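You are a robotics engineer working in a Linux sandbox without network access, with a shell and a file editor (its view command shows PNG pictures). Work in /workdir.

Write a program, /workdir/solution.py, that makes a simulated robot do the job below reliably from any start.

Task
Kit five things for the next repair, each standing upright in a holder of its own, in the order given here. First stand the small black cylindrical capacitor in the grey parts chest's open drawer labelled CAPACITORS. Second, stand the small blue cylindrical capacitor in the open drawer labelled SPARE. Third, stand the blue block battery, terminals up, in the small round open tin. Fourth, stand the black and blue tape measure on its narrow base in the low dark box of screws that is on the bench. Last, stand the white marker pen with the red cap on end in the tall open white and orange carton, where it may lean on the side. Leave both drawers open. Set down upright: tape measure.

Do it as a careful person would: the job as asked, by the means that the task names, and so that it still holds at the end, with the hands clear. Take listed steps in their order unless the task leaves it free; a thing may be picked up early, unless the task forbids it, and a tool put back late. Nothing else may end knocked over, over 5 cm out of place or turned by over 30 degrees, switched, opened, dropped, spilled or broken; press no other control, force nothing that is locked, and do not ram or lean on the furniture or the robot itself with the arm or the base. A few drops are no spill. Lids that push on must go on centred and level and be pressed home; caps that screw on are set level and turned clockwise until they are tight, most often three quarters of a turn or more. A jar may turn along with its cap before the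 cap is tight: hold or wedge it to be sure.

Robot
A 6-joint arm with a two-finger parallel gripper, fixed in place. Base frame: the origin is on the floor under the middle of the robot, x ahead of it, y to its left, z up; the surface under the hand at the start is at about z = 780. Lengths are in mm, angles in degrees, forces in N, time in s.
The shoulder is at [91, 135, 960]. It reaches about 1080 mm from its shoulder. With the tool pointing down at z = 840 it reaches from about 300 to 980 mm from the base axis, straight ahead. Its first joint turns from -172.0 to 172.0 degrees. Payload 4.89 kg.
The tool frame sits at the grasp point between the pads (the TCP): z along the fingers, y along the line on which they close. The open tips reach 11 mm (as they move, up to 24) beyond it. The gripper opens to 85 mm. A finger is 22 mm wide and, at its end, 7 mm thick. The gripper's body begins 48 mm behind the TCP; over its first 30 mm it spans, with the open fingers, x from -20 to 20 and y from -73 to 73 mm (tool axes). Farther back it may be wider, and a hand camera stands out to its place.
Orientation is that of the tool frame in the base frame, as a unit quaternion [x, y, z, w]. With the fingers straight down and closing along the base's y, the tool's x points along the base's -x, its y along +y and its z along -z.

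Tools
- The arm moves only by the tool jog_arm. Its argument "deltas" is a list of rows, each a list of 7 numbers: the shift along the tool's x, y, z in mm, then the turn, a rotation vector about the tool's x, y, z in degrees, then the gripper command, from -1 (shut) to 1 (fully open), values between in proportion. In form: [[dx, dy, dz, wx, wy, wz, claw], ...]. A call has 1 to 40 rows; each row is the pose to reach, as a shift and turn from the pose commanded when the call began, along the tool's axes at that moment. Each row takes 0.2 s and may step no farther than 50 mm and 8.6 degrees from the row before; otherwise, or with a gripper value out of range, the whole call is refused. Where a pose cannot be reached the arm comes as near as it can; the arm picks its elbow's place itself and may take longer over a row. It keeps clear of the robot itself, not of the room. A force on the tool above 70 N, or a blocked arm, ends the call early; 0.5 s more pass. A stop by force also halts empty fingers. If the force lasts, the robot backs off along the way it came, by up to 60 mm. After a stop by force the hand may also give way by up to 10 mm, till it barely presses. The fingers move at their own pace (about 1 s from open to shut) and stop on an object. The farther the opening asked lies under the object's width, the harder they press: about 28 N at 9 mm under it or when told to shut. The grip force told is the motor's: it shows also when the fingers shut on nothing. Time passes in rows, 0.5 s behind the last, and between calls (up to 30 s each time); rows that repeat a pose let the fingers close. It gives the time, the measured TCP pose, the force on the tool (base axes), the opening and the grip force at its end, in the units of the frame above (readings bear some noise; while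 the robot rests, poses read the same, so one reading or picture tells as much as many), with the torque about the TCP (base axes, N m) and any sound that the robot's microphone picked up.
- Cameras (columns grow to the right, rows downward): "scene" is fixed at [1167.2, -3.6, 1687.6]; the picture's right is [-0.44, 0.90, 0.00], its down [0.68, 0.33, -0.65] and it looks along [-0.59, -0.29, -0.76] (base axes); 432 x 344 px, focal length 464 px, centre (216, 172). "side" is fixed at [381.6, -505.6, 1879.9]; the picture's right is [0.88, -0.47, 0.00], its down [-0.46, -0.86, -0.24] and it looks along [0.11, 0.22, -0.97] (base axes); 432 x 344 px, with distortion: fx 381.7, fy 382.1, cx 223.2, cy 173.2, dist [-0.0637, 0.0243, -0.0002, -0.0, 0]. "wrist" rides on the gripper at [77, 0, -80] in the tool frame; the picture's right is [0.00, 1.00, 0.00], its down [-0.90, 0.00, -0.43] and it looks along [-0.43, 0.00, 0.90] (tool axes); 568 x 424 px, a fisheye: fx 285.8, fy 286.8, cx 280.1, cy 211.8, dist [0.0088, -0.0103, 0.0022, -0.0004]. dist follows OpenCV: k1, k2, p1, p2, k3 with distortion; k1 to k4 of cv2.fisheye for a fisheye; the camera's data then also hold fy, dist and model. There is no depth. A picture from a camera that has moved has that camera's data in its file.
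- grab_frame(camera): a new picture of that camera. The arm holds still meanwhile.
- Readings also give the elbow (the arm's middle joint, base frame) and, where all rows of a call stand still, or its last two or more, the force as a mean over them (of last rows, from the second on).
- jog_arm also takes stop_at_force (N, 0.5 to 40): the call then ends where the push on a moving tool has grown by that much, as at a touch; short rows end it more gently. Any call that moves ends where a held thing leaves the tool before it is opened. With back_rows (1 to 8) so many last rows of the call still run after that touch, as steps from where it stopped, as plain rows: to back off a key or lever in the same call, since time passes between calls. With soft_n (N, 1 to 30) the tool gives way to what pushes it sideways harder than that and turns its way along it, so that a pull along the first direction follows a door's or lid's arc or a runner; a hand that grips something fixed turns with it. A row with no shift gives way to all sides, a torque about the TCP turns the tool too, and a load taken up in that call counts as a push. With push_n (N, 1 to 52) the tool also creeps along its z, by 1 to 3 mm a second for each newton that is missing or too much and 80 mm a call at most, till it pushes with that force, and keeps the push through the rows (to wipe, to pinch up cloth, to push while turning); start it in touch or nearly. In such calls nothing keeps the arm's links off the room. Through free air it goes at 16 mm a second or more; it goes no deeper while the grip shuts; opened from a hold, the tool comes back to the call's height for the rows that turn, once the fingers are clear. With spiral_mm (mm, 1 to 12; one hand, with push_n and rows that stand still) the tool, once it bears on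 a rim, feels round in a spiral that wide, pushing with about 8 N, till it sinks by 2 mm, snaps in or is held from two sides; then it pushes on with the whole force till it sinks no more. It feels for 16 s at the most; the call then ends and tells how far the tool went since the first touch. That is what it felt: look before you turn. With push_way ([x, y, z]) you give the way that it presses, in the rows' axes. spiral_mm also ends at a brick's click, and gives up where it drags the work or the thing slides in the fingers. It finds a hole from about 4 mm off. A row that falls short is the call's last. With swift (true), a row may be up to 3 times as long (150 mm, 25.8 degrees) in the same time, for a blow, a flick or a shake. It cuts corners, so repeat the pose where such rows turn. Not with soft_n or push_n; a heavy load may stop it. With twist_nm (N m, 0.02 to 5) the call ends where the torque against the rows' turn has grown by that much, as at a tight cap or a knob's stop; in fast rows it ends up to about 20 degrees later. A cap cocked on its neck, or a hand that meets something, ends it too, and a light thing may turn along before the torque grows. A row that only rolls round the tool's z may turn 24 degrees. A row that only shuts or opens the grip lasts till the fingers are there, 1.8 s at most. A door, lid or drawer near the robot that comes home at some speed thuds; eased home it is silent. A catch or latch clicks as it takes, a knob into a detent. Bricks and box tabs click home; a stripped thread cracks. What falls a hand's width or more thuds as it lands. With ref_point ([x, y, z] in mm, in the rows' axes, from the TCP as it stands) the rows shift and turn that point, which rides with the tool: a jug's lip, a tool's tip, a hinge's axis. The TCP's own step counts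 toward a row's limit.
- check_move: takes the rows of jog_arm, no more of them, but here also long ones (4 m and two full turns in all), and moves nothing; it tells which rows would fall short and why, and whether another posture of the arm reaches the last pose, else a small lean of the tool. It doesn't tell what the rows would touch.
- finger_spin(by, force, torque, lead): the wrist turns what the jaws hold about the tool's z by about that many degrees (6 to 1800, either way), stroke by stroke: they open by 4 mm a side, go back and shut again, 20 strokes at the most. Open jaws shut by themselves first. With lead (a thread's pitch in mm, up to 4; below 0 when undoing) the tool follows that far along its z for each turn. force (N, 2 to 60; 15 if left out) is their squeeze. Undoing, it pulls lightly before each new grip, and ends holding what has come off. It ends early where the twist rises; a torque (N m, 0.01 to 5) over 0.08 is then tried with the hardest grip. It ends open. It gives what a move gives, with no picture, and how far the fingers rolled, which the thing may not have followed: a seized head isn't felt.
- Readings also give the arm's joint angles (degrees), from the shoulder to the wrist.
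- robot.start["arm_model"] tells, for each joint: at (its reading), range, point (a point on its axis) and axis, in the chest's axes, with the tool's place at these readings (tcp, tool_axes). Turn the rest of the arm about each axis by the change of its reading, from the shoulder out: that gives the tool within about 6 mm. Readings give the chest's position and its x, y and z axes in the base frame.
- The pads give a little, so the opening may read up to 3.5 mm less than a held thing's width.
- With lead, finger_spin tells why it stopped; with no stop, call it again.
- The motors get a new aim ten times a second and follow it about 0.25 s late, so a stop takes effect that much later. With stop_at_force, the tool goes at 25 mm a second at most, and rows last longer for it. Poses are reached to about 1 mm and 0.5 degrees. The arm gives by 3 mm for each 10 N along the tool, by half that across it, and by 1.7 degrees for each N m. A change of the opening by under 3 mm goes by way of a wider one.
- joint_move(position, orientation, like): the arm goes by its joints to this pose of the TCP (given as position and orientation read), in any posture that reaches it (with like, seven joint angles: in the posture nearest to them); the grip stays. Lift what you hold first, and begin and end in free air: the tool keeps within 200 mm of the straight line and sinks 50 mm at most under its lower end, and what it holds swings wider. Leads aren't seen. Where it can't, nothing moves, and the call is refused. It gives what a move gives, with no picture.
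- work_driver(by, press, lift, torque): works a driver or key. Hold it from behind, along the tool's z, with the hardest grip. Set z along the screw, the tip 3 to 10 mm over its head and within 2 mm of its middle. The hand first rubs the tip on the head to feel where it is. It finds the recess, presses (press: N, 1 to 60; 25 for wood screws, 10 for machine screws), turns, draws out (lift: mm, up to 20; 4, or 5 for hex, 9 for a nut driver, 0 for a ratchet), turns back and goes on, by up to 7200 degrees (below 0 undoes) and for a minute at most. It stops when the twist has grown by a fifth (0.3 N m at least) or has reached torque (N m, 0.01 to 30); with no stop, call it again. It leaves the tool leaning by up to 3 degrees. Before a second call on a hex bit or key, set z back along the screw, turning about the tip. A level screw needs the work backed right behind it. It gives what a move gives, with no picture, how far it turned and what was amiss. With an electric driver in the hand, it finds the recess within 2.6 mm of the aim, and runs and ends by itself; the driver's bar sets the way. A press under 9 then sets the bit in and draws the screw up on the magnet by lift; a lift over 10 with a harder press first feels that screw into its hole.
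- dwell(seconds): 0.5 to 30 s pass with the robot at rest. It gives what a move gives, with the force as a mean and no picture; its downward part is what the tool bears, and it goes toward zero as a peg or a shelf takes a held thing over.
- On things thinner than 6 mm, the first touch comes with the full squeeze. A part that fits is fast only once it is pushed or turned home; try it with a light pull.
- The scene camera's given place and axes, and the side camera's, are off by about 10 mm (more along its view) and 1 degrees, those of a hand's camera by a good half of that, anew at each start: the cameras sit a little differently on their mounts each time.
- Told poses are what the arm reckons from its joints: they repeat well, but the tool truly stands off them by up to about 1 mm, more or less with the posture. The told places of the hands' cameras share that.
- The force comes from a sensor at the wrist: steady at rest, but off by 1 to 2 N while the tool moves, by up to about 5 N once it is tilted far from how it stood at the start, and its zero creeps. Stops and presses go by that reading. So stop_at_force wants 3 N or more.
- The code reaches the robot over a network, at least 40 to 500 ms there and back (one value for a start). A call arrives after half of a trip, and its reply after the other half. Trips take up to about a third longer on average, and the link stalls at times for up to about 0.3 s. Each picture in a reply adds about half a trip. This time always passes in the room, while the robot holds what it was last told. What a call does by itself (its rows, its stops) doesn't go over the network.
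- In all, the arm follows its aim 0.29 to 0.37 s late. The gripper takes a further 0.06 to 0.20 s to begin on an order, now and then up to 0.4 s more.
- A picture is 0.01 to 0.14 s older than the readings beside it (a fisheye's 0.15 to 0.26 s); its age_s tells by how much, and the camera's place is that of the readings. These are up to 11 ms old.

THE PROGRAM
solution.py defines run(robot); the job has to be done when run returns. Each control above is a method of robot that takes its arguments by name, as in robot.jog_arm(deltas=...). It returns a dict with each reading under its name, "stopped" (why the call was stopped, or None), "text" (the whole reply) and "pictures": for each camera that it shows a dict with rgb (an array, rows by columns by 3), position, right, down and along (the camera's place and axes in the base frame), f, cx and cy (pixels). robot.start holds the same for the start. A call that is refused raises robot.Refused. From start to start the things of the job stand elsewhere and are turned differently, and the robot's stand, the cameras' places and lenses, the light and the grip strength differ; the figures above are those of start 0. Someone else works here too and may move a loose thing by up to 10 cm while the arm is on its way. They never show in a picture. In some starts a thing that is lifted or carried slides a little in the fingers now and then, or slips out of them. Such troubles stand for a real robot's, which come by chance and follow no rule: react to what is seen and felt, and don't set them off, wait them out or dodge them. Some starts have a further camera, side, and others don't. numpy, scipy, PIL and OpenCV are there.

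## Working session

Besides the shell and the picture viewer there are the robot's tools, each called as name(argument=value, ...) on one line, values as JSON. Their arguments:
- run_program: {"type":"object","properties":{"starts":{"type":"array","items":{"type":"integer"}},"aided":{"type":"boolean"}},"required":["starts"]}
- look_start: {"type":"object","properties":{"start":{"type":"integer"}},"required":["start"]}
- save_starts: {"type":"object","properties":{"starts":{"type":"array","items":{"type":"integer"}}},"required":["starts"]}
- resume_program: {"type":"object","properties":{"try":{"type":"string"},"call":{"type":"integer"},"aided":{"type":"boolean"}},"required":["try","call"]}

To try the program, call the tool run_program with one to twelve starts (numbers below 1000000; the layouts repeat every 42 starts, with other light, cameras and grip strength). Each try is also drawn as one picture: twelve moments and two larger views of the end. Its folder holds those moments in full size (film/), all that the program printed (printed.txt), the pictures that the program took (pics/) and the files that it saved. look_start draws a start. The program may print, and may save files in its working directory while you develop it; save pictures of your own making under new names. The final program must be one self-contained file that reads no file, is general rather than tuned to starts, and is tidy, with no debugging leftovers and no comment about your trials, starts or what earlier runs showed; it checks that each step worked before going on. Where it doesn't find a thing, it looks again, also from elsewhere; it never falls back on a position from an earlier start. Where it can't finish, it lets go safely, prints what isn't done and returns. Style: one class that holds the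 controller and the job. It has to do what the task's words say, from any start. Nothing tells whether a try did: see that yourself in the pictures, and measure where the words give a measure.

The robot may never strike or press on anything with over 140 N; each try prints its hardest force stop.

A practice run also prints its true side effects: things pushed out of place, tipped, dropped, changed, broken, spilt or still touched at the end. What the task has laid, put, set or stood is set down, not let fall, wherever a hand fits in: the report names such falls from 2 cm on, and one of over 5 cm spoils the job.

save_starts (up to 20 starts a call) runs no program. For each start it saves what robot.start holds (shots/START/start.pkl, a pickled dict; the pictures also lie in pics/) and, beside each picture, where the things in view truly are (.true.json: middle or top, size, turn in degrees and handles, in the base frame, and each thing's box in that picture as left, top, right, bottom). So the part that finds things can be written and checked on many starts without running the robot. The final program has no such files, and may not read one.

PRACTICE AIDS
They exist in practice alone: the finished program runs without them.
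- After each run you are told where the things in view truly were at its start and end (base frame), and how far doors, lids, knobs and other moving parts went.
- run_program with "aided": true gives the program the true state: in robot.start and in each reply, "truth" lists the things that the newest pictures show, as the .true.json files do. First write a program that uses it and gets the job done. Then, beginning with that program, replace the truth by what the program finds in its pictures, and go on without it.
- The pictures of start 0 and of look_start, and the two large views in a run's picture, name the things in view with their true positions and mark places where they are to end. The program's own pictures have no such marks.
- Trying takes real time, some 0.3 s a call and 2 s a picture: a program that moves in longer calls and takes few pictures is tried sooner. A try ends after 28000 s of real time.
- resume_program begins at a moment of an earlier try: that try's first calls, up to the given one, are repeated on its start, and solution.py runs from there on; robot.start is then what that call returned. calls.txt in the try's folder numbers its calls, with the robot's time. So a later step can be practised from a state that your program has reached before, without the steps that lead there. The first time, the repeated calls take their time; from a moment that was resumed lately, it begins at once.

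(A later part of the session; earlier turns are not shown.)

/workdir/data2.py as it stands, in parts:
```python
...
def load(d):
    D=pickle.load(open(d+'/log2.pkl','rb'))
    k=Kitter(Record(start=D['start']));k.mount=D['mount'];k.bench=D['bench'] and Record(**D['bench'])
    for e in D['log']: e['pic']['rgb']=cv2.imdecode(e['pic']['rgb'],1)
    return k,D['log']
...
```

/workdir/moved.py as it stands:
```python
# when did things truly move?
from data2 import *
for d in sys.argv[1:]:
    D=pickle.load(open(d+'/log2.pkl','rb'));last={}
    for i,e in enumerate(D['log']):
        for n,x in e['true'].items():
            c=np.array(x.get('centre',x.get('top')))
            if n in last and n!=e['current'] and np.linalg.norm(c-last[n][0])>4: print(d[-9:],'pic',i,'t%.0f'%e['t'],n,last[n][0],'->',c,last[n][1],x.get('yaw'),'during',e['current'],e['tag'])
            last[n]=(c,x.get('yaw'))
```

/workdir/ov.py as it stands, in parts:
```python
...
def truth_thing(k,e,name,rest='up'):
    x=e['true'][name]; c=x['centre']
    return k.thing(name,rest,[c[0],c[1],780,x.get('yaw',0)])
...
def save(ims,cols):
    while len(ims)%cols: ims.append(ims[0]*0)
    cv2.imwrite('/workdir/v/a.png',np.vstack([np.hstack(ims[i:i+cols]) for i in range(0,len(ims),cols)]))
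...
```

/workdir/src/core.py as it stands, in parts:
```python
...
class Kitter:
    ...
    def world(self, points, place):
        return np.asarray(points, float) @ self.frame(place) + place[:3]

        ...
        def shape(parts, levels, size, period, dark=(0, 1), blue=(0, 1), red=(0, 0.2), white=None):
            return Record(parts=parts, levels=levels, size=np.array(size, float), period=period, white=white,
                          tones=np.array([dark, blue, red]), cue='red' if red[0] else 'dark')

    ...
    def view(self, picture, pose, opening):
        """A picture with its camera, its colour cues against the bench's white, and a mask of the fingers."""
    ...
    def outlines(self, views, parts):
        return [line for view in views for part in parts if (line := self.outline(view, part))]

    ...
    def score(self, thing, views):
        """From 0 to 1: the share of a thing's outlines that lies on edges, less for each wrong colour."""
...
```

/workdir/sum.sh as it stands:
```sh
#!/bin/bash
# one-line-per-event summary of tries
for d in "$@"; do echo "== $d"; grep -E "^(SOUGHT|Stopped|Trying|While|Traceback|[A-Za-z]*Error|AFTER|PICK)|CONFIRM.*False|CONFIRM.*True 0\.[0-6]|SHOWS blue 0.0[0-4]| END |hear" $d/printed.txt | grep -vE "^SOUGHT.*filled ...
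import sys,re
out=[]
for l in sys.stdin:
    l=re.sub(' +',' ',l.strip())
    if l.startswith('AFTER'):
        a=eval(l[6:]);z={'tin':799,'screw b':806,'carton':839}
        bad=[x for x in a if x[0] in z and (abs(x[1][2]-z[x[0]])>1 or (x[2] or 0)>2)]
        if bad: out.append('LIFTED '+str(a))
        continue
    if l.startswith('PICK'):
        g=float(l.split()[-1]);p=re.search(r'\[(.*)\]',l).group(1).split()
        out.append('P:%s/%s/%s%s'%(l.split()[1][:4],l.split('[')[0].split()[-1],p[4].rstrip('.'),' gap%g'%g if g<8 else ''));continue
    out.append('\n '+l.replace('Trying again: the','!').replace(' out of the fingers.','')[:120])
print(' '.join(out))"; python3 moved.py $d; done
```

run_program(starts=[4,5,6,11,13,19,20,26], aided=true)

```text
start 4: the program ran to its end; ended at 1313 s after 616 calls; force stops 0; side effects: none; picture: runs/015_start4/film.png
truly, at the start (base frame, mm): capacitor middle [286.0, -263.0, 798.0], turned -67.0 degrees; capacitors drawer top [693.0, -537.0, 900.0], turned -135.0 degrees; capacitor middle [286.0, -390.0, 798.0], turned 90.0 degrees; spare drawer top [559.0, -672.0, 900.0], turned -135.0 degrees; block battery middle [465.0, -289.0, 804.0], turned -118.0 degrees; small tin middle [306.0, -450.0, 799.0], turned 153.0 degrees; tape measure middle [394.0, -126.0, 813.0], turned 151.0 degrees; box of wood screws middle [534.0, -333.0, 806.0], turned -152.0 degrees; marker pen middle [747.0, 210.0, 789.0], turned -157.0 degrees; light bulb box middle [651.0, -186.0, 839.0], turned -160.0 degrees; wooden stand middle [1811.0, 661.0, 415.0], turned -76.0 degrees; paint brush middle [476.0, -556.0, 787.0], turned -47.0 degrees
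truly, at the end (base frame, mm): capacitor middle [687.0, -534.0, 919.0], turned -65.0 degrees; capacitors drawer top [693.0, -537.0, 900.0], turned -135.0 degrees; capacitor middle [553.0, -667.0, 919.0], turned 91.0 degrees; spare drawer top [559.0, -672.0, 900.0], turned -135.0 degrees; block battery middle [307.0, -450.0, 806.0], turned -115.0 degrees; small tin middle [306.0, -450.0, 799.0], turned 153.0 degrees; tape measure middle [533.0, -332.0, 816.0], turned -152.0 degrees; box of wood screws middle [534.0, -333.0, 806.0], turned -152.0 degrees; marker pen middle [647.0, -185.0, 850.0], turned -157.0 degrees; light bulb box middle [651.0, -186.0, 839.0], turned -160.0 degrees; wooden stand middle [1811.0, 661.0, 415.0], turned -76.0 degrees; paint brush middle [476.0, -556.0, 787.0], turned -47.0 degrees; spare drawer middle [569.0, -683.0, 913.0], slid to 105.0 (shut 0.0, open 105.0); mobile phone middle [576.0, -470.0, 784.0], turned 150.0 degrees; charging plug middle [616.0, -401.0, 784.0], turned 150.0 degrees; capacitors drawer middle [704.0, -548.0, 913.0], slid to 105.0 (shut 0.0, open 105.0)
truly, parts that move: air heat knob turns from 0 (shut) to 270 (open) degrees: 0 at the start, 0 to 0 on the way, 0 at the end; air flow knob turns from 0 (shut) to 270 (open) degrees: 135 at the start, 135 to 135 on the way, 135 at the end; iron heat knob turns from 0 (shut) to 270 (open) degrees: 0 at the start, 0 to 0 on the way, 0 at the end; air switch turns from -12 (shut) to 12 (open) degrees: -12 at the start, -12 to -12 on the way, -12 at the end; alcohol spray bottle trigger turns from 0 (shut) to 20 (open) degrees: -0 at the start, -0 to -0 on the way, -0 at the end; right bench drawer slides from 0 (shut) to 300 (open) mm: 0 at the start, 0 to 0 on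 the way, 0 at the end; capacitors drawer slides from 0 (shut) to 105 (open) mm: 105 at the start, 105 to 105 on the way, 105 at the end; spare drawer slides from 0 (shut) to 105 (open) mm: 105 at the start, 105 to 105 on the way, 105 at the end










































































































































































































































































































































































































































































































































































































































































































































































































































































































































































































































































































































































































































































































































































































































































































































































































































































































































































































































































































































































































































































































































































































































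























































































































































































































































































































































.

start 5: the program ran to its end; ended at 50 s after 25 calls; force stops 0; side effects: none; picture: runs/015_start5/film.png
truly, at the start (base frame, mm): capacitor middle [473.0, -163.0, 798.0], turned -71.0 degrees; capacitors drawer top [764.0, -608.0, 900.0], turned -135.0 degrees; capacitor middle [337.0, -366.0, 798.0], turned 79.0 degrees; spare drawer top [629.0, -743.0, 900.0], turned -135.0 degrees; block battery middle [390.0, -372.0, 804.0], turned -8.0 degrees; small tin middle [530.0, -322.0, 799.0], turned -91.0 degrees; tape measure middle [552.0, -188.0, 813.0], turned -19.0 degrees; box of wood screws middle [647.0, -282.0, 806.0], turned 49.0 degrees; marker pen middle [665.0, -71.0, 789.0], turned 158.0 degrees; light bulb box middle [779.0, -165.0, 839.0], turned -129.0 degrees; wooden stand middle [1882.0, 591.0, 415.0], turned -76.0 degrees
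truly, at the end (base frame, mm): capacitor middle [473.0, -163.0, 798.0], turned -71.0 degrees; capacitors drawer top [764.0, -608.0, 900.0], turned -135.0 degrees; capacitor middle [337.0, -366.0, 798.0], turned 79.0 degrees; spare drawer top [629.0, -743.0, 900.0], turned -135.0 degrees; block battery middle [390.0, -372.0, 804.0], turned -8.0 degrees; small tin middle [530.0, -322.0, 799.0], turned -91.0 degrees; tape measure middle [552.0, -188.0, 813.0], turned -19.0 degrees; box of wood screws middle [647.0, -282.0, 806.0], turned 49.0 degrees; marker pen middle [665.0, -71.0, 789.0], turned 158.0 degrees; light bulb box middle [779.0, -165.0, 839.0], turned -129.0 degrees; capacitors drawer middle [775.0, -618.0, 913.0], slid to 105.0 (shut 0.0, open 105.0); spare drawer middle [640.0, -753.0, 913.0], slid to 105.0 (shut 0.0, open 105.0); cells drawer middle [782.0, -760.0, 913.0], slid to 0.0 (shut 0.0, open 105.0); mobile phone middle [647.0, -541.0, 784.0], turned 150.0 degrees; charging plug middle [687.0, -472.0, 784.0], turned 150.0 degrees; alcohol spray bottle trigger middle [954.0, -459.0, 960.0], turned to -0.0 degrees (shut 0.0, open 20.0)
truly, parts that move: air heat knob turns from 0 (shut) to 270 (open) degrees: 0 at the start, 0 to 0 on the way, 0 at the end; air flow knob turns from 0 (shut) to 270 (open) degrees: 135 at the start, 135 to 135 on the way, 135 at the end; iron heat knob turns from 0 (shut) to 270 (open) degrees: 0 at the start, 0 to 0 on the way, 0 at the end; air switch turns from -12 (shut) to 12 (open) degrees: -12 at the start, -12 to -12 on the way, -12 at the end; alcohol spray bottle trigger turns from 0 (shut) to 20 (open) degrees: -0 at the start, -0 to -0 on the way, -0 at the end; capacitors drawer slides from 0 (shut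) to 105 (open) mm: 105 at the start, 105 to 105 on the way, 105 at the end; spare drawer slides from 0 (shut) to 105 (open) mm: 105 at the start, 105 to 105 on the way, 105 at the end; cells drawer slides from 0 (shut) to 105 (open) mm: 0 at the start, 0 to 0 on the way, 0 at the end


































































































































































































































































































































































































































































































































































































































































































































































































































































































































































































































































































































































































































































































































































































































































































































































































































































































































































































































































































































































































































































































































































































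































































































































































































































































































































































































.

start 6: the program ran to its end; ended at 597 s after 271 calls; force stops 0; side effects: bulb box was pushed out of place; picture: runs/015_start6/film.png
truly, at the start (base frame, mm): capacitor middle [561.0, -48.0, 798.0], turned 67.0 degrees; capacitors drawer top [764.0, -537.0, 900.0], turned -135.0 degrees; capacitor middle [395.0, -453.0, 798.0], turned 137.0 degrees; spare drawer top [629.0, -672.0, 900.0], turned -135.0 degrees; block battery middle [649.0, -80.0, 804.0], turned 136.0 degrees; small tin middle [518.0, -273.0, 799.0], turned 173.0 degrees; tape measure middle [448.0, -128.0, 813.0], turned 27.0 degrees; box of wood screws middle [598.0, -173.0, 806.0], turned -110.0 degrees; marker pen middle [747.0, 68.0, 789.0], turned 22.0 degrees; light bulb box middle [810.0, -77.0, 839.0], turned 160.0 degrees; wooden stand middle [1882.0, 661.0, 415.0], turned -76.0 degrees
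truly, at the end (base frame, mm): capacitor middle [759.0, -532.0, 919.0], turned 67.0 degrees; capacitors drawer top [764.0, -537.0, 900.0], turned -135.0 degrees; capacitor middle [623.0, -666.0, 919.0], turned 139.0 degrees; spare drawer top [629.0, -672.0, 900.0], turned -135.0 degrees; block battery middle [518.0, -271.0, 806.0], turned 134.0 degrees; small tin middle [518.0, -272.0, 799.0], turned 173.0 degrees; tape measure middle [598.0, -173.0, 816.0], turned 68.0 degrees; box of wood screws middle [598.0, -173.0, 806.0], turned -110.0 degrees; marker pen middle [788.0, -100.0, 850.0], turned -83.0 degrees; light bulb box middle [788.0, -101.0, 839.0], turned -168.0 degrees; wooden stand middle [1882.0, 661.0, 415.0], turned -76.0 degrees; air gun hose middle [898.0, -200.0, 811.0]; iron cord middle [843.0, -292.0, 788.0]; iron heat knob middle [1021.0, -254.0, 848.0], turned to 0.0 degrees (shut 0.0, open 270.0); air flow knob middle [1042.0, -208.0, 848.0], turned to 135.0 degrees (shut 0.0, open 270.0); alcohol spray bottle trigger middle [954.0, -388.0, 960.0], turned to -0.0 degrees (shut 0.0, open 20.0)
truly, parts that move: air heat knob turns from 0 (shut) to 270 (open) degrees: 0 at the start, 0 to 0 on the way, 0 at the end; air flow knob turns from 0 (shut) to 270 (open) degrees: 135 at the start, 135 to 135 on the way, 135 at the end; iron heat knob turns from 0 (shut) to 270 (open) degrees: 0 at the start, 0 to 0 on the way, 0 at the end; alcohol spray bottle trigger turns from 0 (shut) to 20 (open) degrees: -0 at the start, -0 to -0 on the way, -0 at the end; right bench drawer slides from 0 (shut) to 300 (open) mm: 0 at the start, 0 to 0 on the way, 0 at the end; capacitors drawer slides from 0 (shut) to 105 (open) mm: 105 at the start, 104.9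 to 105 on the way, 104.9 at the end; spare drawer slides from 0 (shut) to 105 (open) mm: 105 at the start, 105 to 105 on the way, 105 at the end; cells drawer slides from 0 (shut) to 105 (open) mm: 0 at the start, 0 to 0 on the way, 0 at the end









































































































































































































































































































































































































































































































































































































































































































































































































































































































































































































































































































































































































































































































































































































































































































































































































































































































































































































































































































































































































































































































































































































































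
























































































































































































































































































































































.

start 11: the program ran to its end; ended at 519 s after 228 calls; force stops 0; side effects: none; picture: runs/015_start11/film.png
truly, at the start (base frame, mm): capacitor middle [382.0, -170.0, 798.0], turned 118.0 degrees; capacitors drawer top [693.0, -537.0, 900.0], turned -135.0 degrees; capacitor middle [397.0, -108.0, 798.0], turned 91.0 degrees; spare drawer top [559.0, -672.0, 900.0], turned -135.0 degrees; block battery middle [508.0, -216.0, 804.0], turned -47.0 degrees; small tin middle [252.0, -282.0, 799.0], turned 92.0 degrees; tape measure middle [583.0, 56.0, 813.0], turned -157.0 degrees; box of wood screws middle [586.0, -184.0, 806.0], turned 131.0 degrees; marker pen middle [761.0, 103.0, 789.0], turned 28.0 degrees; light bulb box middle [682.0, -144.0, 839.0], turned 132.0 degrees; wooden stand middle [1811.0, 661.0, 415.0], turned -76.0 degrees
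truly, at the end (base frame, mm): capacitor middle [688.0, -533.0, 919.0], turned 119.0 degrees; capacitors drawer top [693.0, -537.0, 900.0], turned -135.0 degrees; spare drawer top [559.0, -672.0, 900.0], turned -135.0 degrees; block battery middle [252.0, -282.0, 806.0], turned -46.0 degrees; small tin middle [253.0, -282.0, 799.0], turned 91.0 degrees; tape measure middle [585.0, -183.0, 816.0], turned 131.0 degrees; box of wood screws middle [586.0, -184.0, 806.0], turned 131.0 degrees; marker pen middle [682.0, -142.0, 850.0], turned -53.0 degrees; light bulb box middle [682.0, -144.0, 839.0], turned 132.0 degrees; paint brush middle [487.0, -545.0, 787.0], turned -47.0 degrees; mobile phone middle [576.0, -470.0, 784.0], turned 150.0 degrees; spare drawer middle [569.0, -683.0, 913.0], slid to 105.0 (shut 0.0, open 105.0); capacitors drawer middle [704.0, -548.0, 913.0], slid to 105.0 (shut 0.0, open 105.0)
truly, parts that move: air heat knob turns from 0 (shut) to 270 (open) degrees: 0 at the start, 0 to 0 on the way, 0 at the end; air flow knob turns from 0 (shut) to 270 (open) degrees: 135 at the start, 135 to 135 on the way, 135 at the end; iron heat knob turns from 0 (shut) to 270 (open) degrees: 0 at the start, 0 to 0 on the way, 0 at the end; air switch turns from -12 (shut) to 12 (open) degrees: -12 at the start, -12 to -12 on the way, -12 at the end; alcohol spray bottle trigger turns from 0 (shut) to 20 (open) degrees: -0 at the start, -0 to -0 on the way, -0 at the end; right bench drawer slides from 0 (shut) to 300 (open) mm: 0 at the start, 0 to 0 on the way, 0 at the end; capacitors drawer slides from 0 (shut) to 105 (open) mm: 105 at the start, 105 to 105 on the way, 105 at the end; spare drawer slides from 0 (shut) to 105 (open) mm: 105 at the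 start, 105 to 105 on the way, 105 at the end


















































































































































































































































































































































































































































































































































































































































































































































































































































































































































































































































































































































































































































































































































































































































































































































































































































































































































































































































































































































































































































































































































































































































































































































































































































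















































































































































.

start 13: the program ran to its end; ended at 438 s after 165 calls; force stops 0; side effects: none; picture: runs/015_start13/film.png
truly, at the start (base frame, mm): capacitor middle [458.0, -451.0, 798.0], turned 40.0 degrees; capacitors drawer top [764.0, -608.0, 900.0], turned -135.0 degrees; capacitor middle [436.0, -583.0, 798.0], turned 13.0 degrees; spare drawer top [629.0, -743.0, 900.0], turned -135.0 degrees; block battery middle [450.0, -255.0, 804.0], turned 141.0 degrees; small tin middle [360.0, -440.0, 799.0], turned -106.0 degrees; tape measure middle [625.0, -79.0, 813.0], turned 176.0 degrees; box of wood screws middle [633.0, -288.0, 806.0], turned 132.0 degrees; marker pen middle [827.0, 122.0, 789.0], turned 53.0 degrees; light bulb box middle [863.0, -90.0, 839.0], turned 104.0 degrees; wooden stand middle [1882.0, 591.0, 415.0], turned -76.0 degrees
truly, at the end (base frame, mm): capacitor middle [758.0, -603.0, 919.0], turned 24.0 degrees; capacitors drawer top [764.0, -608.0, 900.0], turned -135.0 degrees; capacitor middle [624.0, -738.0, 919.0], turned 13.0 degrees; spare drawer top [629.0, -743.0, 900.0], turned -135.0 degrees; block battery middle [361.0, -440.0, 806.0], turned 144.0 degrees; small tin middle [360.0, -440.0, 799.0], turned -106.0 degrees; tape measure middle [632.0, -288.0, 816.0], turned 129.0 degrees; box of wood screws middle [633.0, -288.0, 806.0], turned 131.0 degrees; marker pen middle [869.0, -95.0, 850.0], turned -81.0 degrees; light bulb box middle [863.0, -90.0, 839.0], turned 104.0 degrees; wooden stand middle [1882.0, 591.0, 415.0], turned -76.0 degrees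; air gun hose middle [898.0, -271.0, 811.0]; tin lid middle [919.0, 0.0, 785.0], turned -135.0 degrees; air heat knob middle [1063.0, -233.0, 848.0], turned to 0.0 degrees (shut 0.0, open 270.0); air flow knob middle [1042.0, -279.0, 848.0], turned to 135.0 degrees (shut 0.0, open 270.0); iron heat knob middle [1021.0, -324.0, 848.0], turned to 0.0 degrees (shut 0.0, open 270.0)
truly, parts that move: air heat knob turns from 0 (shut) to 270 (open) degrees: 0 at the start, 0 to 0 on the way, 0 at the end; air flow knob turns from 0 (shut) to 270 (open) degrees: 135 at the start, 135 to 135 on the way, 135 at the end; iron heat knob turns from 0 (shut) to 270 (open) degrees: 0 at the start, 0 to 0 on the way, 0 at the end; alcohol spray bottle trigger turns from 0 (shut) to 20 (open) degrees: -0 at the start, -0 to -0 on the way, -0 at the end; capacitors drawer slides from 0 (shut) to 105 (open) mm: 105 at the start, 105 to 105 on the way, 105 at the end; spare drawer slides from 0 (shut) to 105 (open) mm: 105 at the start, 104.9 to 105 on the way, 104.9 at the end; cells drawer slides from 0 (shut) to 105 (open) mm: 0 at the start, 0 to 0 on the way, 0 at the end; fuses drawer slides from 0 (shut) to 105 (open) mm: 0 at the start, 0 to 0 on the way, 0 at the end


























































































































































































































































































































































































































































































































































































































































































































































































































































































































































































































































































































































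







































































































































































































































































































































































































































































































































































































































































































































































































































































































































































































































































































































































































































































































































































































































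.

start 19: the program ran to its end; ended at 351 s after 157 calls; force stops 0; side effects: none; picture: runs/015_start19/film.png
truly, at the start (base frame, mm): capacitor middle [510.0, -310.0, 798.0], turned -2.0 degrees; capacitors drawer top [693.0, -537.0, 900.0], turned -135.0 degrees; capacitor middle [363.0, -170.0, 798.0], turned 132.0 degrees; spare drawer top [559.0, -672.0, 900.0], turned -135.0 degrees; block battery middle [570.0, -189.0, 804.0], turned -157.0 degrees; small tin middle [221.0, -336.0, 799.0], turned -124.0 degrees; tape measure middle [589.0, 2.0, 813.0], turned -83.0 degrees; box of wood screws middle [428.0, -238.0, 806.0], turned 84.0 degrees; marker pen middle [723.0, 29.0, 789.0], turned 77.0 degrees; light bulb box middle [646.0, -112.0, 839.0], turned -7.0 degrees; wooden stand middle [1811.0, 661.0, 415.0], turned -76.0 degrees
truly, at the end (base frame, mm): capacitor middle [686.0, -533.0, 919.0], turned -1.0 degrees; capacitors drawer top [693.0, -537.0, 900.0], turned -135.0 degrees; capacitor middle [553.0, -667.0, 919.0], turned 110.0 degrees; spare drawer top [559.0, -672.0, 900.0], turned -135.0 degrees; block battery middle [222.0, -338.0, 806.0], turned -155.0 degrees; small tin middle [221.0, -337.0, 799.0], turned -124.0 degrees; tape measure middle [427.0, -239.0, 816.0], turned -98.0 degrees; box of wood screws middle [428.0, -238.0, 806.0], turned 84.0 degrees; marker pen middle [651.0, -112.0, 850.0], turned 85.0 degrees; light bulb box middle [646.0, -112.0, 839.0], turned -7.0 degrees; paint brush middle [417.0, -551.0, 787.0], turned -47.0 degrees; mobile phone middle [576.0, -470.0, 784.0], turned 150.0 degrees; charging plug middle [616.0, -401.0, 784.0], turned 150.0 degrees; spare drawer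 middle [569.0, -683.0, 913.0], slid to 104.9 (shut 0.0, open 105.0); capacitors drawer middle [704.0, -548.0, 913.0], slid to 104.9 (shut 0.0, open 105.0); right bench drawer middle [499.0, -252.0, 666.0], slid to 0.0 (shut 0.0, open 300.0)
truly, parts that move: air heat knob turns from 0 (shut) to 270 (open) degrees: 0 at the start, 0 to 0 on the way, 0 at the end; air flow knob turns from 0 (shut) to 270 (open) degrees: 135 at the start, 135 to 135 on the way, 135 at the end; iron heat knob turns from 0 (shut) to 270 (open) degrees: 0 at the start, 0 to 0 on the way, 0 at the end; air switch turns from -12 (shut) to 12 (open) degrees: -12 at the start, -12 to -12 on the way, -12 at the end; alcohol spray bottle trigger turns from 0 (shut) to 20 (open) degrees: -0 at the start, -0 to -0 on the way, -0 at the end; right bench drawer slides from 0 (shut) to 300 (open) mm: 0 at the start, 0 to 0 on the way, 0 at the end; capacitors drawer slides from 0 (shut) to 105 (open) mm: 105 at the start, 104.9 to 105 on the way, 104.9 at the end; spare drawer slides from 0 (shut) to 105 (open) mm: 105 at the start, 104.9 to 105 on the way, 104.9 at the end


















































































































































































































































































































































































































































































































































































































































































































































































































































































































































































































































































































































































































































































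















































































































































































































































































































































































































































































































































































































































































































































































































































































































































































































































































































































































































































































































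.

start 20: the program ran to its end; ended at 51 s after 31 calls; force stops 0; side effects: none; picture: runs/015_start20/film.png
truly, at the start (base frame, mm): capacitor middle [370.0, -320.0, 798.0], turned -36.0 degrees; capacitors drawer top [693.0, -608.0, 900.0], turned -135.0 degrees; capacitor middle [400.0, -211.0, 798.0], turned -118.0 degrees; spare drawer top [559.0, -743.0, 900.0], turned -135.0 degrees; block battery middle [439.0, -179.0, 804.0], turned -158.0 degrees; small tin middle [397.0, -428.0, 799.0], turned -166.0 degrees; tape measure middle [604.0, -85.0, 813.0], turned -3.0 degrees; box of wood screws middle [525.0, -230.0, 806.0], turned -156.0 degrees; marker pen middle [685.0, 31.0, 789.0], turned -144.0 degrees; light bulb box middle [700.0, -218.0, 839.0], turned 150.0 degrees; wooden stand middle [1811.0, 591.0, 415.0], turned -76.0 degrees
truly, at the end (base frame, mm): capacitor middle [370.0, -320.0, 798.0], turned -36.0 degrees; capacitors drawer top [693.0, -608.0, 900.0], turned -135.0 degrees; capacitor middle [400.0, -211.0, 798.0], turned -118.0 degrees; spare drawer top [559.0, -743.0, 900.0], turned -135.0 degrees; block battery middle [439.0, -179.0, 804.0], turned -158.0 degrees; small tin middle [397.0, -428.0, 799.0], turned -166.0 degrees; tape measure middle [604.0, -85.0, 813.0], turned -3.0 degrees; box of wood screws middle [525.0, -230.0, 806.0], turned -156.0 degrees; marker pen middle [685.0, 31.0, 789.0], turned -144.0 degrees; light bulb box middle [700.0, -218.0, 839.0], turned 150.0 degrees; wooden stand middle [1811.0, 591.0, 415.0], turned -76.0 degrees; air flow knob middle [971.0, -279.0, 848.0], turned to 135.0 degrees (shut 0.0, open 270.0); air heat knob middle [992.0, -233.0, 848.0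], turned to 0.0 degrees (shut 0.0, open 270.0); iron heat knob middle [950.0, -324.0, 848.0], turned to 0.0 degrees (shut 0.0, open 270.0); alcohol spray bottle trigger middle [884.0, -459.0, 960.0], turned to -0.0 degrees (shut 0.0, open 20.0); air gun hose middle [828.0, -271.0, 811.0]
truly, parts that move: air heat knob turns from 0 (shut) to 270 (open) degrees: 0 at the start, 0 to 0 on the way, 0 at the end; air flow knob turns from 0 (shut) to 270 (open) degrees: 135 at the start, 135 to 135 on the way, 135 at the end; iron heat knob turns from 0 (shut) to 270 (open) degrees: 0 at the start, 0 to 0 on the way, 0 at the end; alcohol spray bottle trigger turns from 0 (shut) to 20 (open) degrees: -0 at the start, -0 to -0 on the way, -0 at the end; right bench drawer slides from 0 (shut) to 300 (open) mm: 0 at the start, 0 to 0 on the way, 0 at the end; capacitors drawer slides from 0 (shut) to 105 (open) mm: 105 at the start, 105 to 105 on the way, 105 at the end; spare drawer slides from 0 (shut) to 105 (open) mm: 105 at the start, 105 to 105 on the way, 105 at the end; cells drawer slides from 0 (shut) to 105 (open) mm: 0 at the start, 0 to 0 on the way, 0 at the end





















































































































































































































































































































































































































































































































































































































































































































































































































































































































































































































































































































































































































































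












































































































































































































































































































































































































































































































































































































































































































































































































































































































































































































































































































































































































































































































































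.

start 26: the program ran to its end; ended at 492 s after 219 calls; force stops 0; side effects: marker on the floor; marker was dropped, not set down; picture: runs/015_start26/film.png
truly, at the start (base frame, mm): capacitor middle [608.0, -314.0, 798.0], turned -108.0 degrees; capacitors drawer top [729.0, -643.0, 900.0], turned -135.0 degrees; capacitor middle [511.0, -355.0, 798.0], turned 52.0 degrees; spare drawer top [594.0, -778.0, 900.0], turned -135.0 degrees; block battery middle [562.0, -139.0, 804.0], turned 170.0 degrees; small tin middle [360.0, -575.0, 799.0], turned -33.0 degrees; tape measure middle [650.0, -254.0, 813.0], turned 18.0 degrees; box of wood screws middle [425.0, -305.0, 806.0], turned 137.0 degrees; marker pen middle [815.0, 17.0, 789.0], turned -166.0 degrees; light bulb box middle [633.0, -108.0, 839.0], turned 179.0 degrees; wooden stand middle [1846.0, 555.0, 415.0], turned -76.0 degrees
truly, at the end (base frame, mm): capacitors drawer top [729.0, -643.0, 900.0], turned -135.0 degrees; spare drawer top [594.0, -778.0, 900.0], turned -135.0 degrees; block battery middle [361.0, -575.0, 806.0], turned 175.0 degrees; small tin middle [360.0, -575.0, 799.0], turned -32.0 degrees; tape measure middle [425.0, -304.0, 816.0], turned -42.0 degrees; box of wood screws middle [425.0, -305.0, 806.0], turned 137.0 degrees; marker pen middle [640.0, 176.0, 8.0], turned 144.0 degrees; light bulb box middle [633.0, -108.0, 839.0], turned 179.0 degrees; paint brush middle [506.0, -711.0, 787.0], turned -47.0 degrees; mobile phone middle [612.0, -576.0, 784.0], turned 150.0 degrees; spare drawer middle [605.0, -789.0, 913.0], slid to 104.9 (shut 0.0, open 105.0); capacitors drawer middle [739.0, -654.0, 913.0], slid to 105.0 (shut 0.0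, open 105.0); right bench drawer middle [535.0, -358.0, 666.0], slid to 0.0 (shut 0.0, open 300.0)
truly, parts that move: air heat knob turns from 0 (shut) to 270 (open) degrees: 0 at the start, 0 to 0 on the way, 0 at the end; air flow knob turns from 0 (shut) to 270 (open) degrees: 135 at the start, 135 to 135 on the way, 135 at the end; iron heat knob turns from 0 (shut) to 270 (open) degrees: 0 at the start, 0 to 0 on the way, 0 at the end; air switch turns from -12 (shut) to 12 (open) degrees: -12 at the start, -12 to -12 on the way, -12 at the end; alcohol spray bottle trigger turns from 0 (shut) to 20 (open) degrees: -0 at the start, -0 to -0 on the way, -0 at the end; right bench drawer slides from 0 (shut) to 300 (open) mm: 0 at the start, 0 to 0 on the way, 0 at the end; capacitors drawer slides from 0 (shut) to 105 (open) mm: 105 at the start, 104.9 to 105 on the way, 105 at the end; spare drawer slides from 0 (shut) to 105 (open) mm: 105 at the start, 104.9 to 105 on the way, 104.9 at the end


































































































































































































































































































































































































































































































































































































































































































































































































































































































































































































































































































































































































































































































































































































































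































































































































































































































































































































































































































































































































































































































































































































































































































































































































































































































































































































































.
```

```bash
cd /workdir; ./sum.sh runs/015_*
```

```text
== runs/015_start11
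P:blac/up/0 P:blue/up/0 P:batt/up/0 gap6.7 P:tape/up/0 P:mark/side/-45 
 CONFIRM carton False 0.00 by [0. 0. 0.] ERR [-0.5 1.2] 0.2 tilt 0 
 SOUGHT carton up [ 681.8 -142.8 780. -48. ] 0.90 ERR [-0.2 1.2] 0.0 tilt 0 [682.0, -144.0, 839.0] 
 ! carton is not where it was. 
 CONFIRM carton False 0.05 by [0. 0. 0.] ERR [-0.2 1.2] 0.0 tilt 0 
 SOUGHT carton up [ 680.9 -143.6 780. 40.9] 0.90 ERR [-1.1 0.4] -1.1 tilt 0 [682.0, -144.0, 839.0] 
 ! carton is not where it was. 
 CONFIRM carton False 0.00 by [0. 0. 0.] ERR [-1.1 0.4] -1.1 tilt 0 
 SOUGHT carton up [ 681.1 -142.8 780. -48.3] 0.91 ERR [-0.9 1.2] -0.3 tilt 0 [682.0, -144.0, 839.0] 
 ! carton is not where it was. 
 CONFIRM carton True 0.02 by [0. 0. 0.] ERR [-0.9 1.2] -0.3 tilt 0
== runs/015_start13
P:blac/up/10 P:blue/up/15 P:batt/up/0 P:tape/up/0 P:mark/side/-45 
 CONFIRM carton False 0.25 by [0. 0. 0.] ERR [0.8 2.6] -0.1 tilt 0 
 SOUGHT carton up [863.6 -87.6 780. 12.9] 0.92 ERR [0.6 2.4] -1.1 tilt 0 [863.0, -90.0, 839.0] 
 ! carton is not where it was. 
 CONFIRM carton True 0.46 by [0. 0. 0.] ERR [0.6 2.4] -1.1 tilt 0
== runs/015_start19
P:blac/up/0 P:blue/up/0 P:batt/up/0 gap6.1 P:tape/up/0 P:mark/side/-45
== runs/015_start20

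 Stopped: the two open drawers were not found. Not done: black capacitor in CAPACITORS; blue capacitor in SPARE; battery 
== runs/015_start26
P:blac/up/10 P:blue/up/15 P:batt/up/0 gap2.4 
 SOUGHT carton up [ 631.9 -108.2 780. -1.2] 0.76 ERR [-1.1 -0.2] -0.2 tilt 0 [633.0, -108.0, 839.0] 
 ! carton seemed to have moved. 
 SOUGHT battery up [ 561.8 -139.1 780. -14.1] 0.89 ERR [-0.2 -0.1] -4.1 tilt 0 [562.0, -139.0, 804.0] P:batt/up/0 gap2.4 P:tape/up/0 P:mark/side/0 P:mark/side/-45 
 CONFIRM marker False 0.00 by [0. 0. 0.] ERR [58.2 26.9] -2.8 tilt 36 
 ! marker is not where it was. 
 SOUGHT marker side [811.7 53. 780. 153.1] 0.91 ERR [-1.3 -1. ] 0.1 tilt 36 [813.0, 54.0, 790.0] P:mark/side/-45 
 t406.4 carry move [743.8 66.8 961.7 153.3 -45. -0.2] off [113.1 228.3 -92.1] F [-3.1, -0.2, -0.5] w 0.0 stopped in row 1 
 ! marker slipped 
 SOUGHT marker side [802.9 36.8 780. 153.2] 0.91 NOT FOUND [640.0, 176.0, 8.0]
== runs/015_start4
P:blac/up/0 P:blue/up/0 P:batt/up/0 P:batt/up/0 P:tape/up/0 
 END black capacitor side 1 0.60 
 END black capacitor side -1 0.60 
 SOUGHT black capacitor side [ 560.1 -472.4 780. -26. ] 0.79 ERR [-126.9 61.6] 39.0 tilt 0 [687.0, -534.0, 919.0] 
 ! black capacitor seemed to have moved. P:mark/side/-45 
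 SOUGHT marker side [ 434.3 -539.6 780. -10.4] 0.72 ERR [-212.7 -354.6] 146.6 tilt 90 [647.0, -185.0, 850.0] P:mark/side/-38 
 CONFIRM marker False 0.36 by [0. 0. 0.] ERR [-212.7 -354.6] 146.6 tilt 90 
 ! marker is not where it was. 
 SOUGHT marker side [ 432.9 -539.8 780. -11.1] 0.60 ERR [-214.1 -354.8] 145.9 tilt 90 [647.0, -185.0, 850.0] P:mark/side/-38 
 CONFIRM marker True 0.32 by [0. 0. 0.] ERR [-214.1 -354.8] 145.9 tilt 90 
 SOUGHT carton up [ 650. -664.5 780. 43.4] 0.72 ERR [ -1. -478.5] 23.4 tilt 0 [651.0, -186.0, 839.0] 
 ! carton seemed to have moved. 
 SOUGHT marker side [ 431.6 -539.9 780. -10.6] 0.59 ERR [-215.4 -354.9] 146.4 tilt 90 [647.0, -185.0, 850.0] P:mark/side/-38 
 CONFIRM marker True 0.46 by [ 4.1 -2.8 1.7] ERR [-211.2 -357.6] 148.0 tilt 90 
 CONFIRM marker True 0.36 by [0. 0. 0.] ERR [-211.2 -357.6] 148.0 tilt 90 
 ! fingers did not close on the marker. 
 SOUGHT marker side [ 431.5 -540.5 780. -10.1] 0.59 ERR [-215.5 -355.5] 146.9 tilt 90 [647.0, -185.0, 850.0] P:mark/side/-38 
 CONFIRM marker True 0.46 by [ 5.5 -2.5 0.8] ERR [-210. -358.] 147.8 tilt 90 
 CONFIRM marker False 0.36 by [0. 0. 0.] ERR [-210. -358.] 147.8 tilt 90 
 ! marker is not where it was. 
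 SOUGHT marker side [ 431.6 -540.5 780. -10.2] 0.60 ERR [-215.4 -355.5] 146.8 tilt 90 [647.0, -185.0, 850.0] P:mark/side/-38 
 CONFIRM marker False 0.37 by [0. 0. 0.] ERR [-215.4 -355.5] 146.8 tilt 90 
 ! marker is not where it was. 
 SOUGHT marker side [ 432.5 -540.4 780. -10.6] 0.60 ERR [-214.5 -355.4] 146.4 tilt 90 [647.0, -185.0, 850.0] P:mark/side/-38 
 CONFIRM marker True 0.35 by [0. 0. 0.] ERR [-214.5 -355.4] 146.4 tilt 90 
 CONFIRM marker True 0.24 by [0. 0. 0.] ERR [-214.5 -355.4] 146.4 tilt 90 
 ! fingers did not close on the marker. 
 SOUGHT marker side [ 434.3 -539.9 780. -10.6] 0.59 ERR [-212.7 -354.9] 146.4 tilt 90 [647.0, -185.0, 850.0] P:mark/side/-38 
 CONFIRM marker True 0.35 by [0. 0. 0.] ERR [-212.7 -354.9] 146.4 tilt 90 
 CONFIRM marker True 0.30 by [0. 0. 0.] ERR [-212.7 -354.9] 146.4 tilt 90 
 ! fingers did not close on the marker. 
 SOUGHT marker side [ 433.4 -540.2 780. -10.6] 0.60 ERR [-213.6 -355.2] 146.4 tilt 90 [647.0, -185.0, 850.0] P:mark/side/-38 
 CONFIRM marker False 0.38 by [0. 0. 0.] ERR [-213.6 -355.2] 146.4 tilt 90 
 ! marker is not where it was. 
 SOUGHT marker side [ 433.3 -540.4 780. -10.6] 0.59 ERR [-213.7 -355.4] 146.4 tilt 90 [647.0, -185.0, 850.0] P:mark/side/-38 
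 CONFIRM marker True 0.37 by [0. 0. 0.] ERR [-213.7 -355.4] 146.4 tilt 90 
 CONFIRM marker True 0.28 by [0. 0. 0.] ERR [-213.7 -355.4] 146.4 tilt 90 
 ! fingers did not close on the marker. 
 SOUGHT marker side [ 432.6 -540.2 780. -10.7] 0.60 ERR [-214.4 -355.2] 146.3 tilt 90 [647.0, -185.0, 850.0] P:mark/side/-38 
 CONFIRM marker False 0.36 by [0. 0. 0.] ERR [-214.4 -355.2] 146.3 tilt 90 
 ! marker is not where it was. 
 SOUGHT marker side [ 431.3 -540.8 780. -10.2] 0.59 ERR [-215.7 -355.8] 146.8 tilt 90 [647.0, -185.0, 850.0] P:mark/side/-38 
 CONFIRM marker True 0.35 by [0. 0. 0.] ERR [-215.7 -355.8] 146.8 tilt 90 
 CONFIRM marker True 0.25 by [0. 0. 0.] ERR [-215.7 -355.8] 146.8 tilt 90 
 ! fingers did not close on the marker. 
 SOUGHT marker side [ 432.5 -540.1 780. -10.2] 0.59 ERR [-214.5 -355.1] 146.8 tilt 90 [647.0, -185.0, 850.0] P:mark/side/-38 
 CONFIRM marker True 0.45 by [ 4.1 -2.4 0.8] ERR [-210.4 -357.5] 147.6 tilt 90 
 CONFIRM marker True 0.36 by [0. 0. 0.] ERR [-210.4 -357.5] 147.6 tilt 90 
 ! fingers did not close on the marker. 
 SOUGHT marker side [ 432.7 -540.1 780. -10.5] 0.60 ERR [-214.3 -355.1] 146.5 tilt 90 [647.0, -185.0, 850.0] P:mark/side/-38 
 CONFIRM marker False 0.36 by [0. 0. 0.] ERR [-214.3 -355.1] 146.5 tilt 90 
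 ! marker is not where it was. 
 SOUGHT marker side [ 433.8 -540.4 780. -11.1] 0.60 ERR [-213.2 -355.4] 145.9 tilt 90 [647.0, -185.0, 850.0] P:mark/side/-38 
 CONFIRM marker True 0.46 by [ 3.9 -2. 0. ] ERR [-209.3 -357.4] 145.9 tilt 90 
 CONFIRM marker True 0.35 by [0. 0. 0.] ERR [-209.3 -357.4] 145.9 tilt 90 
 ! fingers did not close on the marker. 
 SOUGHT marker side [ 432.5 -539.8 780. -11.5] 0.60 ERR [-214.5 -354.8] 145.5 tilt 90 [647.0, -185.0, 850.0] P:mark/side/-38 
 CONFIRM marker False 0.33 by [0. 0. 0.] ERR [-214.5 -354.8] 145.5 tilt 90 
 ! marker is not where it was. 
 Stopped: the marker would not go in. Not done: marker in carton.
== runs/015_start5

 Stopped: the hand has no room at the black capacitor. Not done: black capacitor in CAPACITORS; blue capacitor in SPARE; 
== runs/015_start6
P:blac/up/5 P:blue/up/0 P:batt/up/0 P:tape/up/0 P:mark/side/-45 
 Trying again: something is in the way of the fingers. 
 SOUGHT marker side [704.5 30.9 780. 21.6] 0.93 ERR [0.5 0.9] -0.4 tilt 0 [704.0, 30.0, 789.0] P:mark/side/-45 
 CONFIRM carton False 0.20 by [0. 0. 0.] ERR [-0.8 2.3] -0.8 tilt 0 
 SOUGHT carton up [ 799.4 -294.6 780. -44.8] 0.71 ERR [ -10.6 -217.6] -24.8 tilt 0 [810.0, -77.0, 839.0] 
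 ! carton is not where it was. 
 CONFIRM carton False 0.00 by [0. 0. 0.] ERR [ -10.6 -217.6] -24.8 tilt 0 
 SOUGHT carton up [808.6 -73.9 780. -19.8] 0.93 ERR [-1.4 3.1] 0.2 tilt 0 [810.0, -77.0, 839.0] 
 ! carton is not where it was. 
 CONFIRM carton False 0.11 by [0. 0. 0.] ERR [-1.4 3.1] 0.2 tilt 0 
 SOUGHT carton up [ 798.7 -294.3 780. 44.8] 0.72 ERR [ -11.3 -217.3] -25.2 tilt 0 [810.0, -77.0, 839.0] 
 ! carton is not where it was. 
 CONFIRM carton False 0.00 by [0. 0. 0.] ERR [ -8.3 -216.3] -28.2 tilt 0 
 SOUGHT carton up [806.8 -75. 780. -16.5] 0.94 ERR [-0.2 3. ] 0.5 tilt 0 [807.0, -78.0, 839.0] 
 ! carton is not where it was. 
 CONFIRM carton False 0.02 by [0. 0. 0.] ERR [-0.2 3. ] 0.5 tilt 0 
 SOUGHT carton up [ 798.7 -294.9 780. 44.4] 0.73 ERR [ -8.3 -216.9] -28.6 tilt 0 [807.0, -78.0, 839.0] 
 ! carton is not where it was. 
 CONFIRM carton False 0.00 by [0. 0. 0.] ERR [ 10.7 -193.9] 32.4 tilt 0 
 SOUGHT carton up [786.6 -98.5 780. 11.1] 0.91 ERR [-1.4 2.5] -0.9 tilt 0 [788.0, -101.0, 839.0] 
 ! carton is not where it was. 
 CONFIRM carton False 0.06 by [0. 0. 0.] ERR [-1.4 2.5] -0.9 tilt 0 
 SOUGHT carton up [786.5 -99.9 780. 13.3] 0.73 ERR [-1.5 1.1] 1.3 tilt 0 [788.0, -101.0, 839.0] 
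 ! carton is not where it was. 
 CONFIRM carton False 0.03 by [0. 0. 0.] ERR [-1.5 1.1] 1.3 tilt 0 
 SOUGHT carton up [787.1 -99.7 780. 12.8] 0.94 ERR [-0.9 1.3] 0.8 tilt 0 [788.0, -101.0, 839.0] 
 ! carton is not where it was. 
 CONFIRM carton False 0.07 by [0. 0. 0.] ERR [-0.9 1.3] 0.8 tilt 0 
 SOUGHT carton up [787.1 -99.7 780. 11.8] 0.95 ERR [-0.9 1.3] -0.2 tilt 0 [788.0, -101.0, 839.0] 
 ! carton is not where it was. 
 CONFIRM carton True 0.13 by [0. 0. 0.] ERR [-0.9 1.3] -0.2 tilt 0
15_start6 pic 58 t420 carton [807. -78. 839.] -> [ 788. -101.  839.] 163.0 -168.0 during marker put_in
```

```bash
cd /workdir; cat > t11.py <<'EOF'
from ov import *
ims=[]
for d in ('runs/015_start11','runs/015_start13','runs/015_start19','runs/015_start4','runs/015_start6','runs/010_start0'):
    k,L=load(d)
    e=[e for e in L if e['current']=='marker' and 'put_in' in e['tag']][0]
    t=truth_thing(k,e,'carton');v=view(k,e);print(d,e['pose'],k.score(t,[v]))
    im=e['pic']['rgb'][...,::-1].copy();im[v.seen<.5]=im[v.seen<.5]//2+np.uint8([0,60,0])
    for l in k.outlines([v],[k.world(p,t.place) for p in t.shape.parts]):
        for p in l.pixels: cv2.circle(im,tuple(np.int32(p)),1,(0,255,0),-1)
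    ims.append(cv2.resize(im[:260,150:410],None,fx=1.5,fy=1.5))
save(ims,3)
EOF
python3 t11.py; grep -E "SEE|THING|BENCH|WORD" runs/015_start20/printed.txt runs/015_start5/printed.txt | cut -d: -f2- | cut -c1-150; grep -A14 "LOWER marker" runs/015_start4/printed.txt | head -40 | grep -vE "^ +t" | cut -c1-150;  grep SHOWS runs/015_start4/printed.txt
```

```text
runs/015_start11 [ 720.99 -107.02 1053.77 -137.88   45.04    0.03] 0.0
runs/015_start13 [ 851.5   -34.74 1054.01  -75.97   45.14   -0.05] 0.19760607926625795
runs/015_start19 [ 640.73 -167.01 1053.35   83.52   44.97   -0.12] 0.8631920218467712
runs/015_start4 [ 699.05 -168.02 1053.84 -160.01   45.01   -0.07] 0.8580632209777832
runs/015_start6 [ 827.84  -25.12 1054.08 -111.08   44.98   -0.18] 0.13561609961086418
runs/010_start0 [ 675.07 -160.7  1051.73 -112.26   52.15    0.04] 0.3673638701438904
  SEE chest 2 up [ 787. -472.  -44.] 0.44 | up [ 789. -435.  123.] 0.38 | up [ 769. -472.  -32.] 0.32
  SEE chest 2 up [ 900. -358.  -46.] 0.45 | up [ 637. -701.  -45.] 0.43 | up [ 857. -398.  -45.] 0.42
  SEE chest 2 up [ 945. -311.  -47.] 0.41 | up [ 850. -392.  -46.] 0.37 | up [ 848. -388.  -44.] 0.35
  SEE chest 2 up [1032. -307.   66.] 0.48 | up [1078. -326.   67.] 0.47 | up [1012. -292.   67.] 0.45
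  SEE chest 2 up [ 785. -767.  -45.] 0.75 | up [ 810. -393.   45.] 0.45 | up [ 707. -701.  -45.] 0.43
  SEE knob 2 up [ 582. -696.  -45.] 0.88 | up [ 717. -561.  -45.] 0.84 | up [ 703. -629.  -45.] 0.64
  WORD [ 628.  -743.   780.   -45.3] 4.14
  WORD [ 763.  -608.3  780.   -45.3] 8.67
  SEE black capacitor 10 up [ 802. -339.  -45.] 0.79 | up [ 472. -163.  -45.] 0.72 | up [ 657. -229.  -45.] 0.59
  SEE blue capacitor 10 up [ 336. -366.  -45.] 0.97 | up [ 395. -372.  -45.] 0.67 | up [ 383. -370.  -45.] 0.63
  SEE battery 10 up [ 390. -372.   -7.] 0.97 | up [ 393. -367.   85.] 0.67 | up [ 384. -371.   -1.] 0.66
  SEE tin 10 up [ 529. -322.  -45.] 0.97 | up [ 661. -247.  -45.] 0.62 | up [ 613. -302.  -45.] 0.55
  SEE tape measure 10 up [ 551. -187.  -19.] 0.95 | up [ 626. -305.  -38.] 0.61 | up [ 665. -260.  -42.] 0.56
  SEE screw box 10 up [ 645. -281.   49.] 0.97 | up [ 639. -280.   42.] 0.71 | up [ 637. -291.   48.] 0.66
  SEE marker 10 side [664. -72. 158.] 0.97 | side [ 490. -634.  -31.] 0.69 | side [ 468. -621.  -19.] 0.49
  SEE carton 10 up [ 777. -165.  -36.] 0.93 | up [1122.  -24.  -52.] 0.66 | up [1096.  -37.  -27.] 0.56
BENCH [ 688.3 -197.2  780.   -45. ] 977.5709029244533 MOUNT [-1.7 -3.7 12.7  0.7 -0.6 -0.1]
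THING chest [ 785.4 -766.7  780.   -45.3] 0.00 
THING SPARE [ 628.  -743.   780.   -45.3] 0.00 ERR [-1. -0.] -0.3 tilt None
THING ('SPARE', 'wall', 0) [ 587.2 -701.8  780.   -45.3] 0.00 
THING ('SPARE', 'wall', -43) [ 597.4 -773.3  780.   -45.3] 0.00 
THING ('SPARE', 'wall', 43) [ 658.6 -712.8  780.   -45.3] 0.00 
THING CAPACITORS [ 763.  -608.3  780.   -45.3] 0.00 ERR [-1.  -0.3] -0.3 tilt None
THING ('CAPACITORS', 'wall', 0) [ 722.2 -567.1  780.   -45.3] 0.00 
THING ('CAPACITORS', 'wall', -43) [ 732.4 -638.6  780.   -45.3] 0.00 
THING ('CAPACITORS', 'wall', 43) [ 793.5 -578.1  780.   -45.3] 0.00 
THING ('back of the bench', -1) [  280.7 -1223.4   780.    -45.3] 0.00 
THING ('back of the bench', 1) [1247.9 -267.3  780.   -45.3] 0.00 
THING tin [ 529.4 -322.   780.   -45. ] 0.97 ERR [-0.6 -0. ] 0.0 tilt 0
THING battery [ 389.5 -371.7  780.    -6.7] 0.97 ERR [-0.5  0.3] 1.3 tilt 0
THING marker [663.7 -72.1 780.  158.4] 0.97 ERR [-1.3 -1.1] 0.4 tilt 0
THING screw box [ 645.5 -281.   780.    49.5] 0.97 ERR [-1.5  1. ] 0.5 tilt 0
THING blue capacitor [ 335.6 -366.2  780.   -45. ] 0.97 ERR [-1.4 -0.2] 0.0 tilt 0
THING tape measure [ 551.3 -187.3  780.   -19.2] 0.95 ERR [-0.7  0.7] -0.2 tilt 1
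THING carton [ 776.7 -165.3  780.   -35.9] 0.93 ERR [-2.3 -0.3] 3.1 tilt 0
THING black capacitor [ 802.4 -338.9  780.   -45. ] 0.79 ERR [ 329.4 -175.9] 0.0 tilt 0
LOWER marker [ 664.2 -181.2  916.1 -161.5   45.     0. ]
AFTER [('marker', [647.0, -185.0, 850.0], 90), ('carton', [651.0, -186.0, 839.0], 0)]
  PIC 45 look_round
  WATCH carton 0.28!
  PIC 46 look_round
  WATCH carton 0.24! screw_b 0.92
  SHOWS blue 0.516
  SHOWS blue 0.115
  SHOWS red 0.000
  SHOWS red 0.000
  SHOWS red 0.000
```

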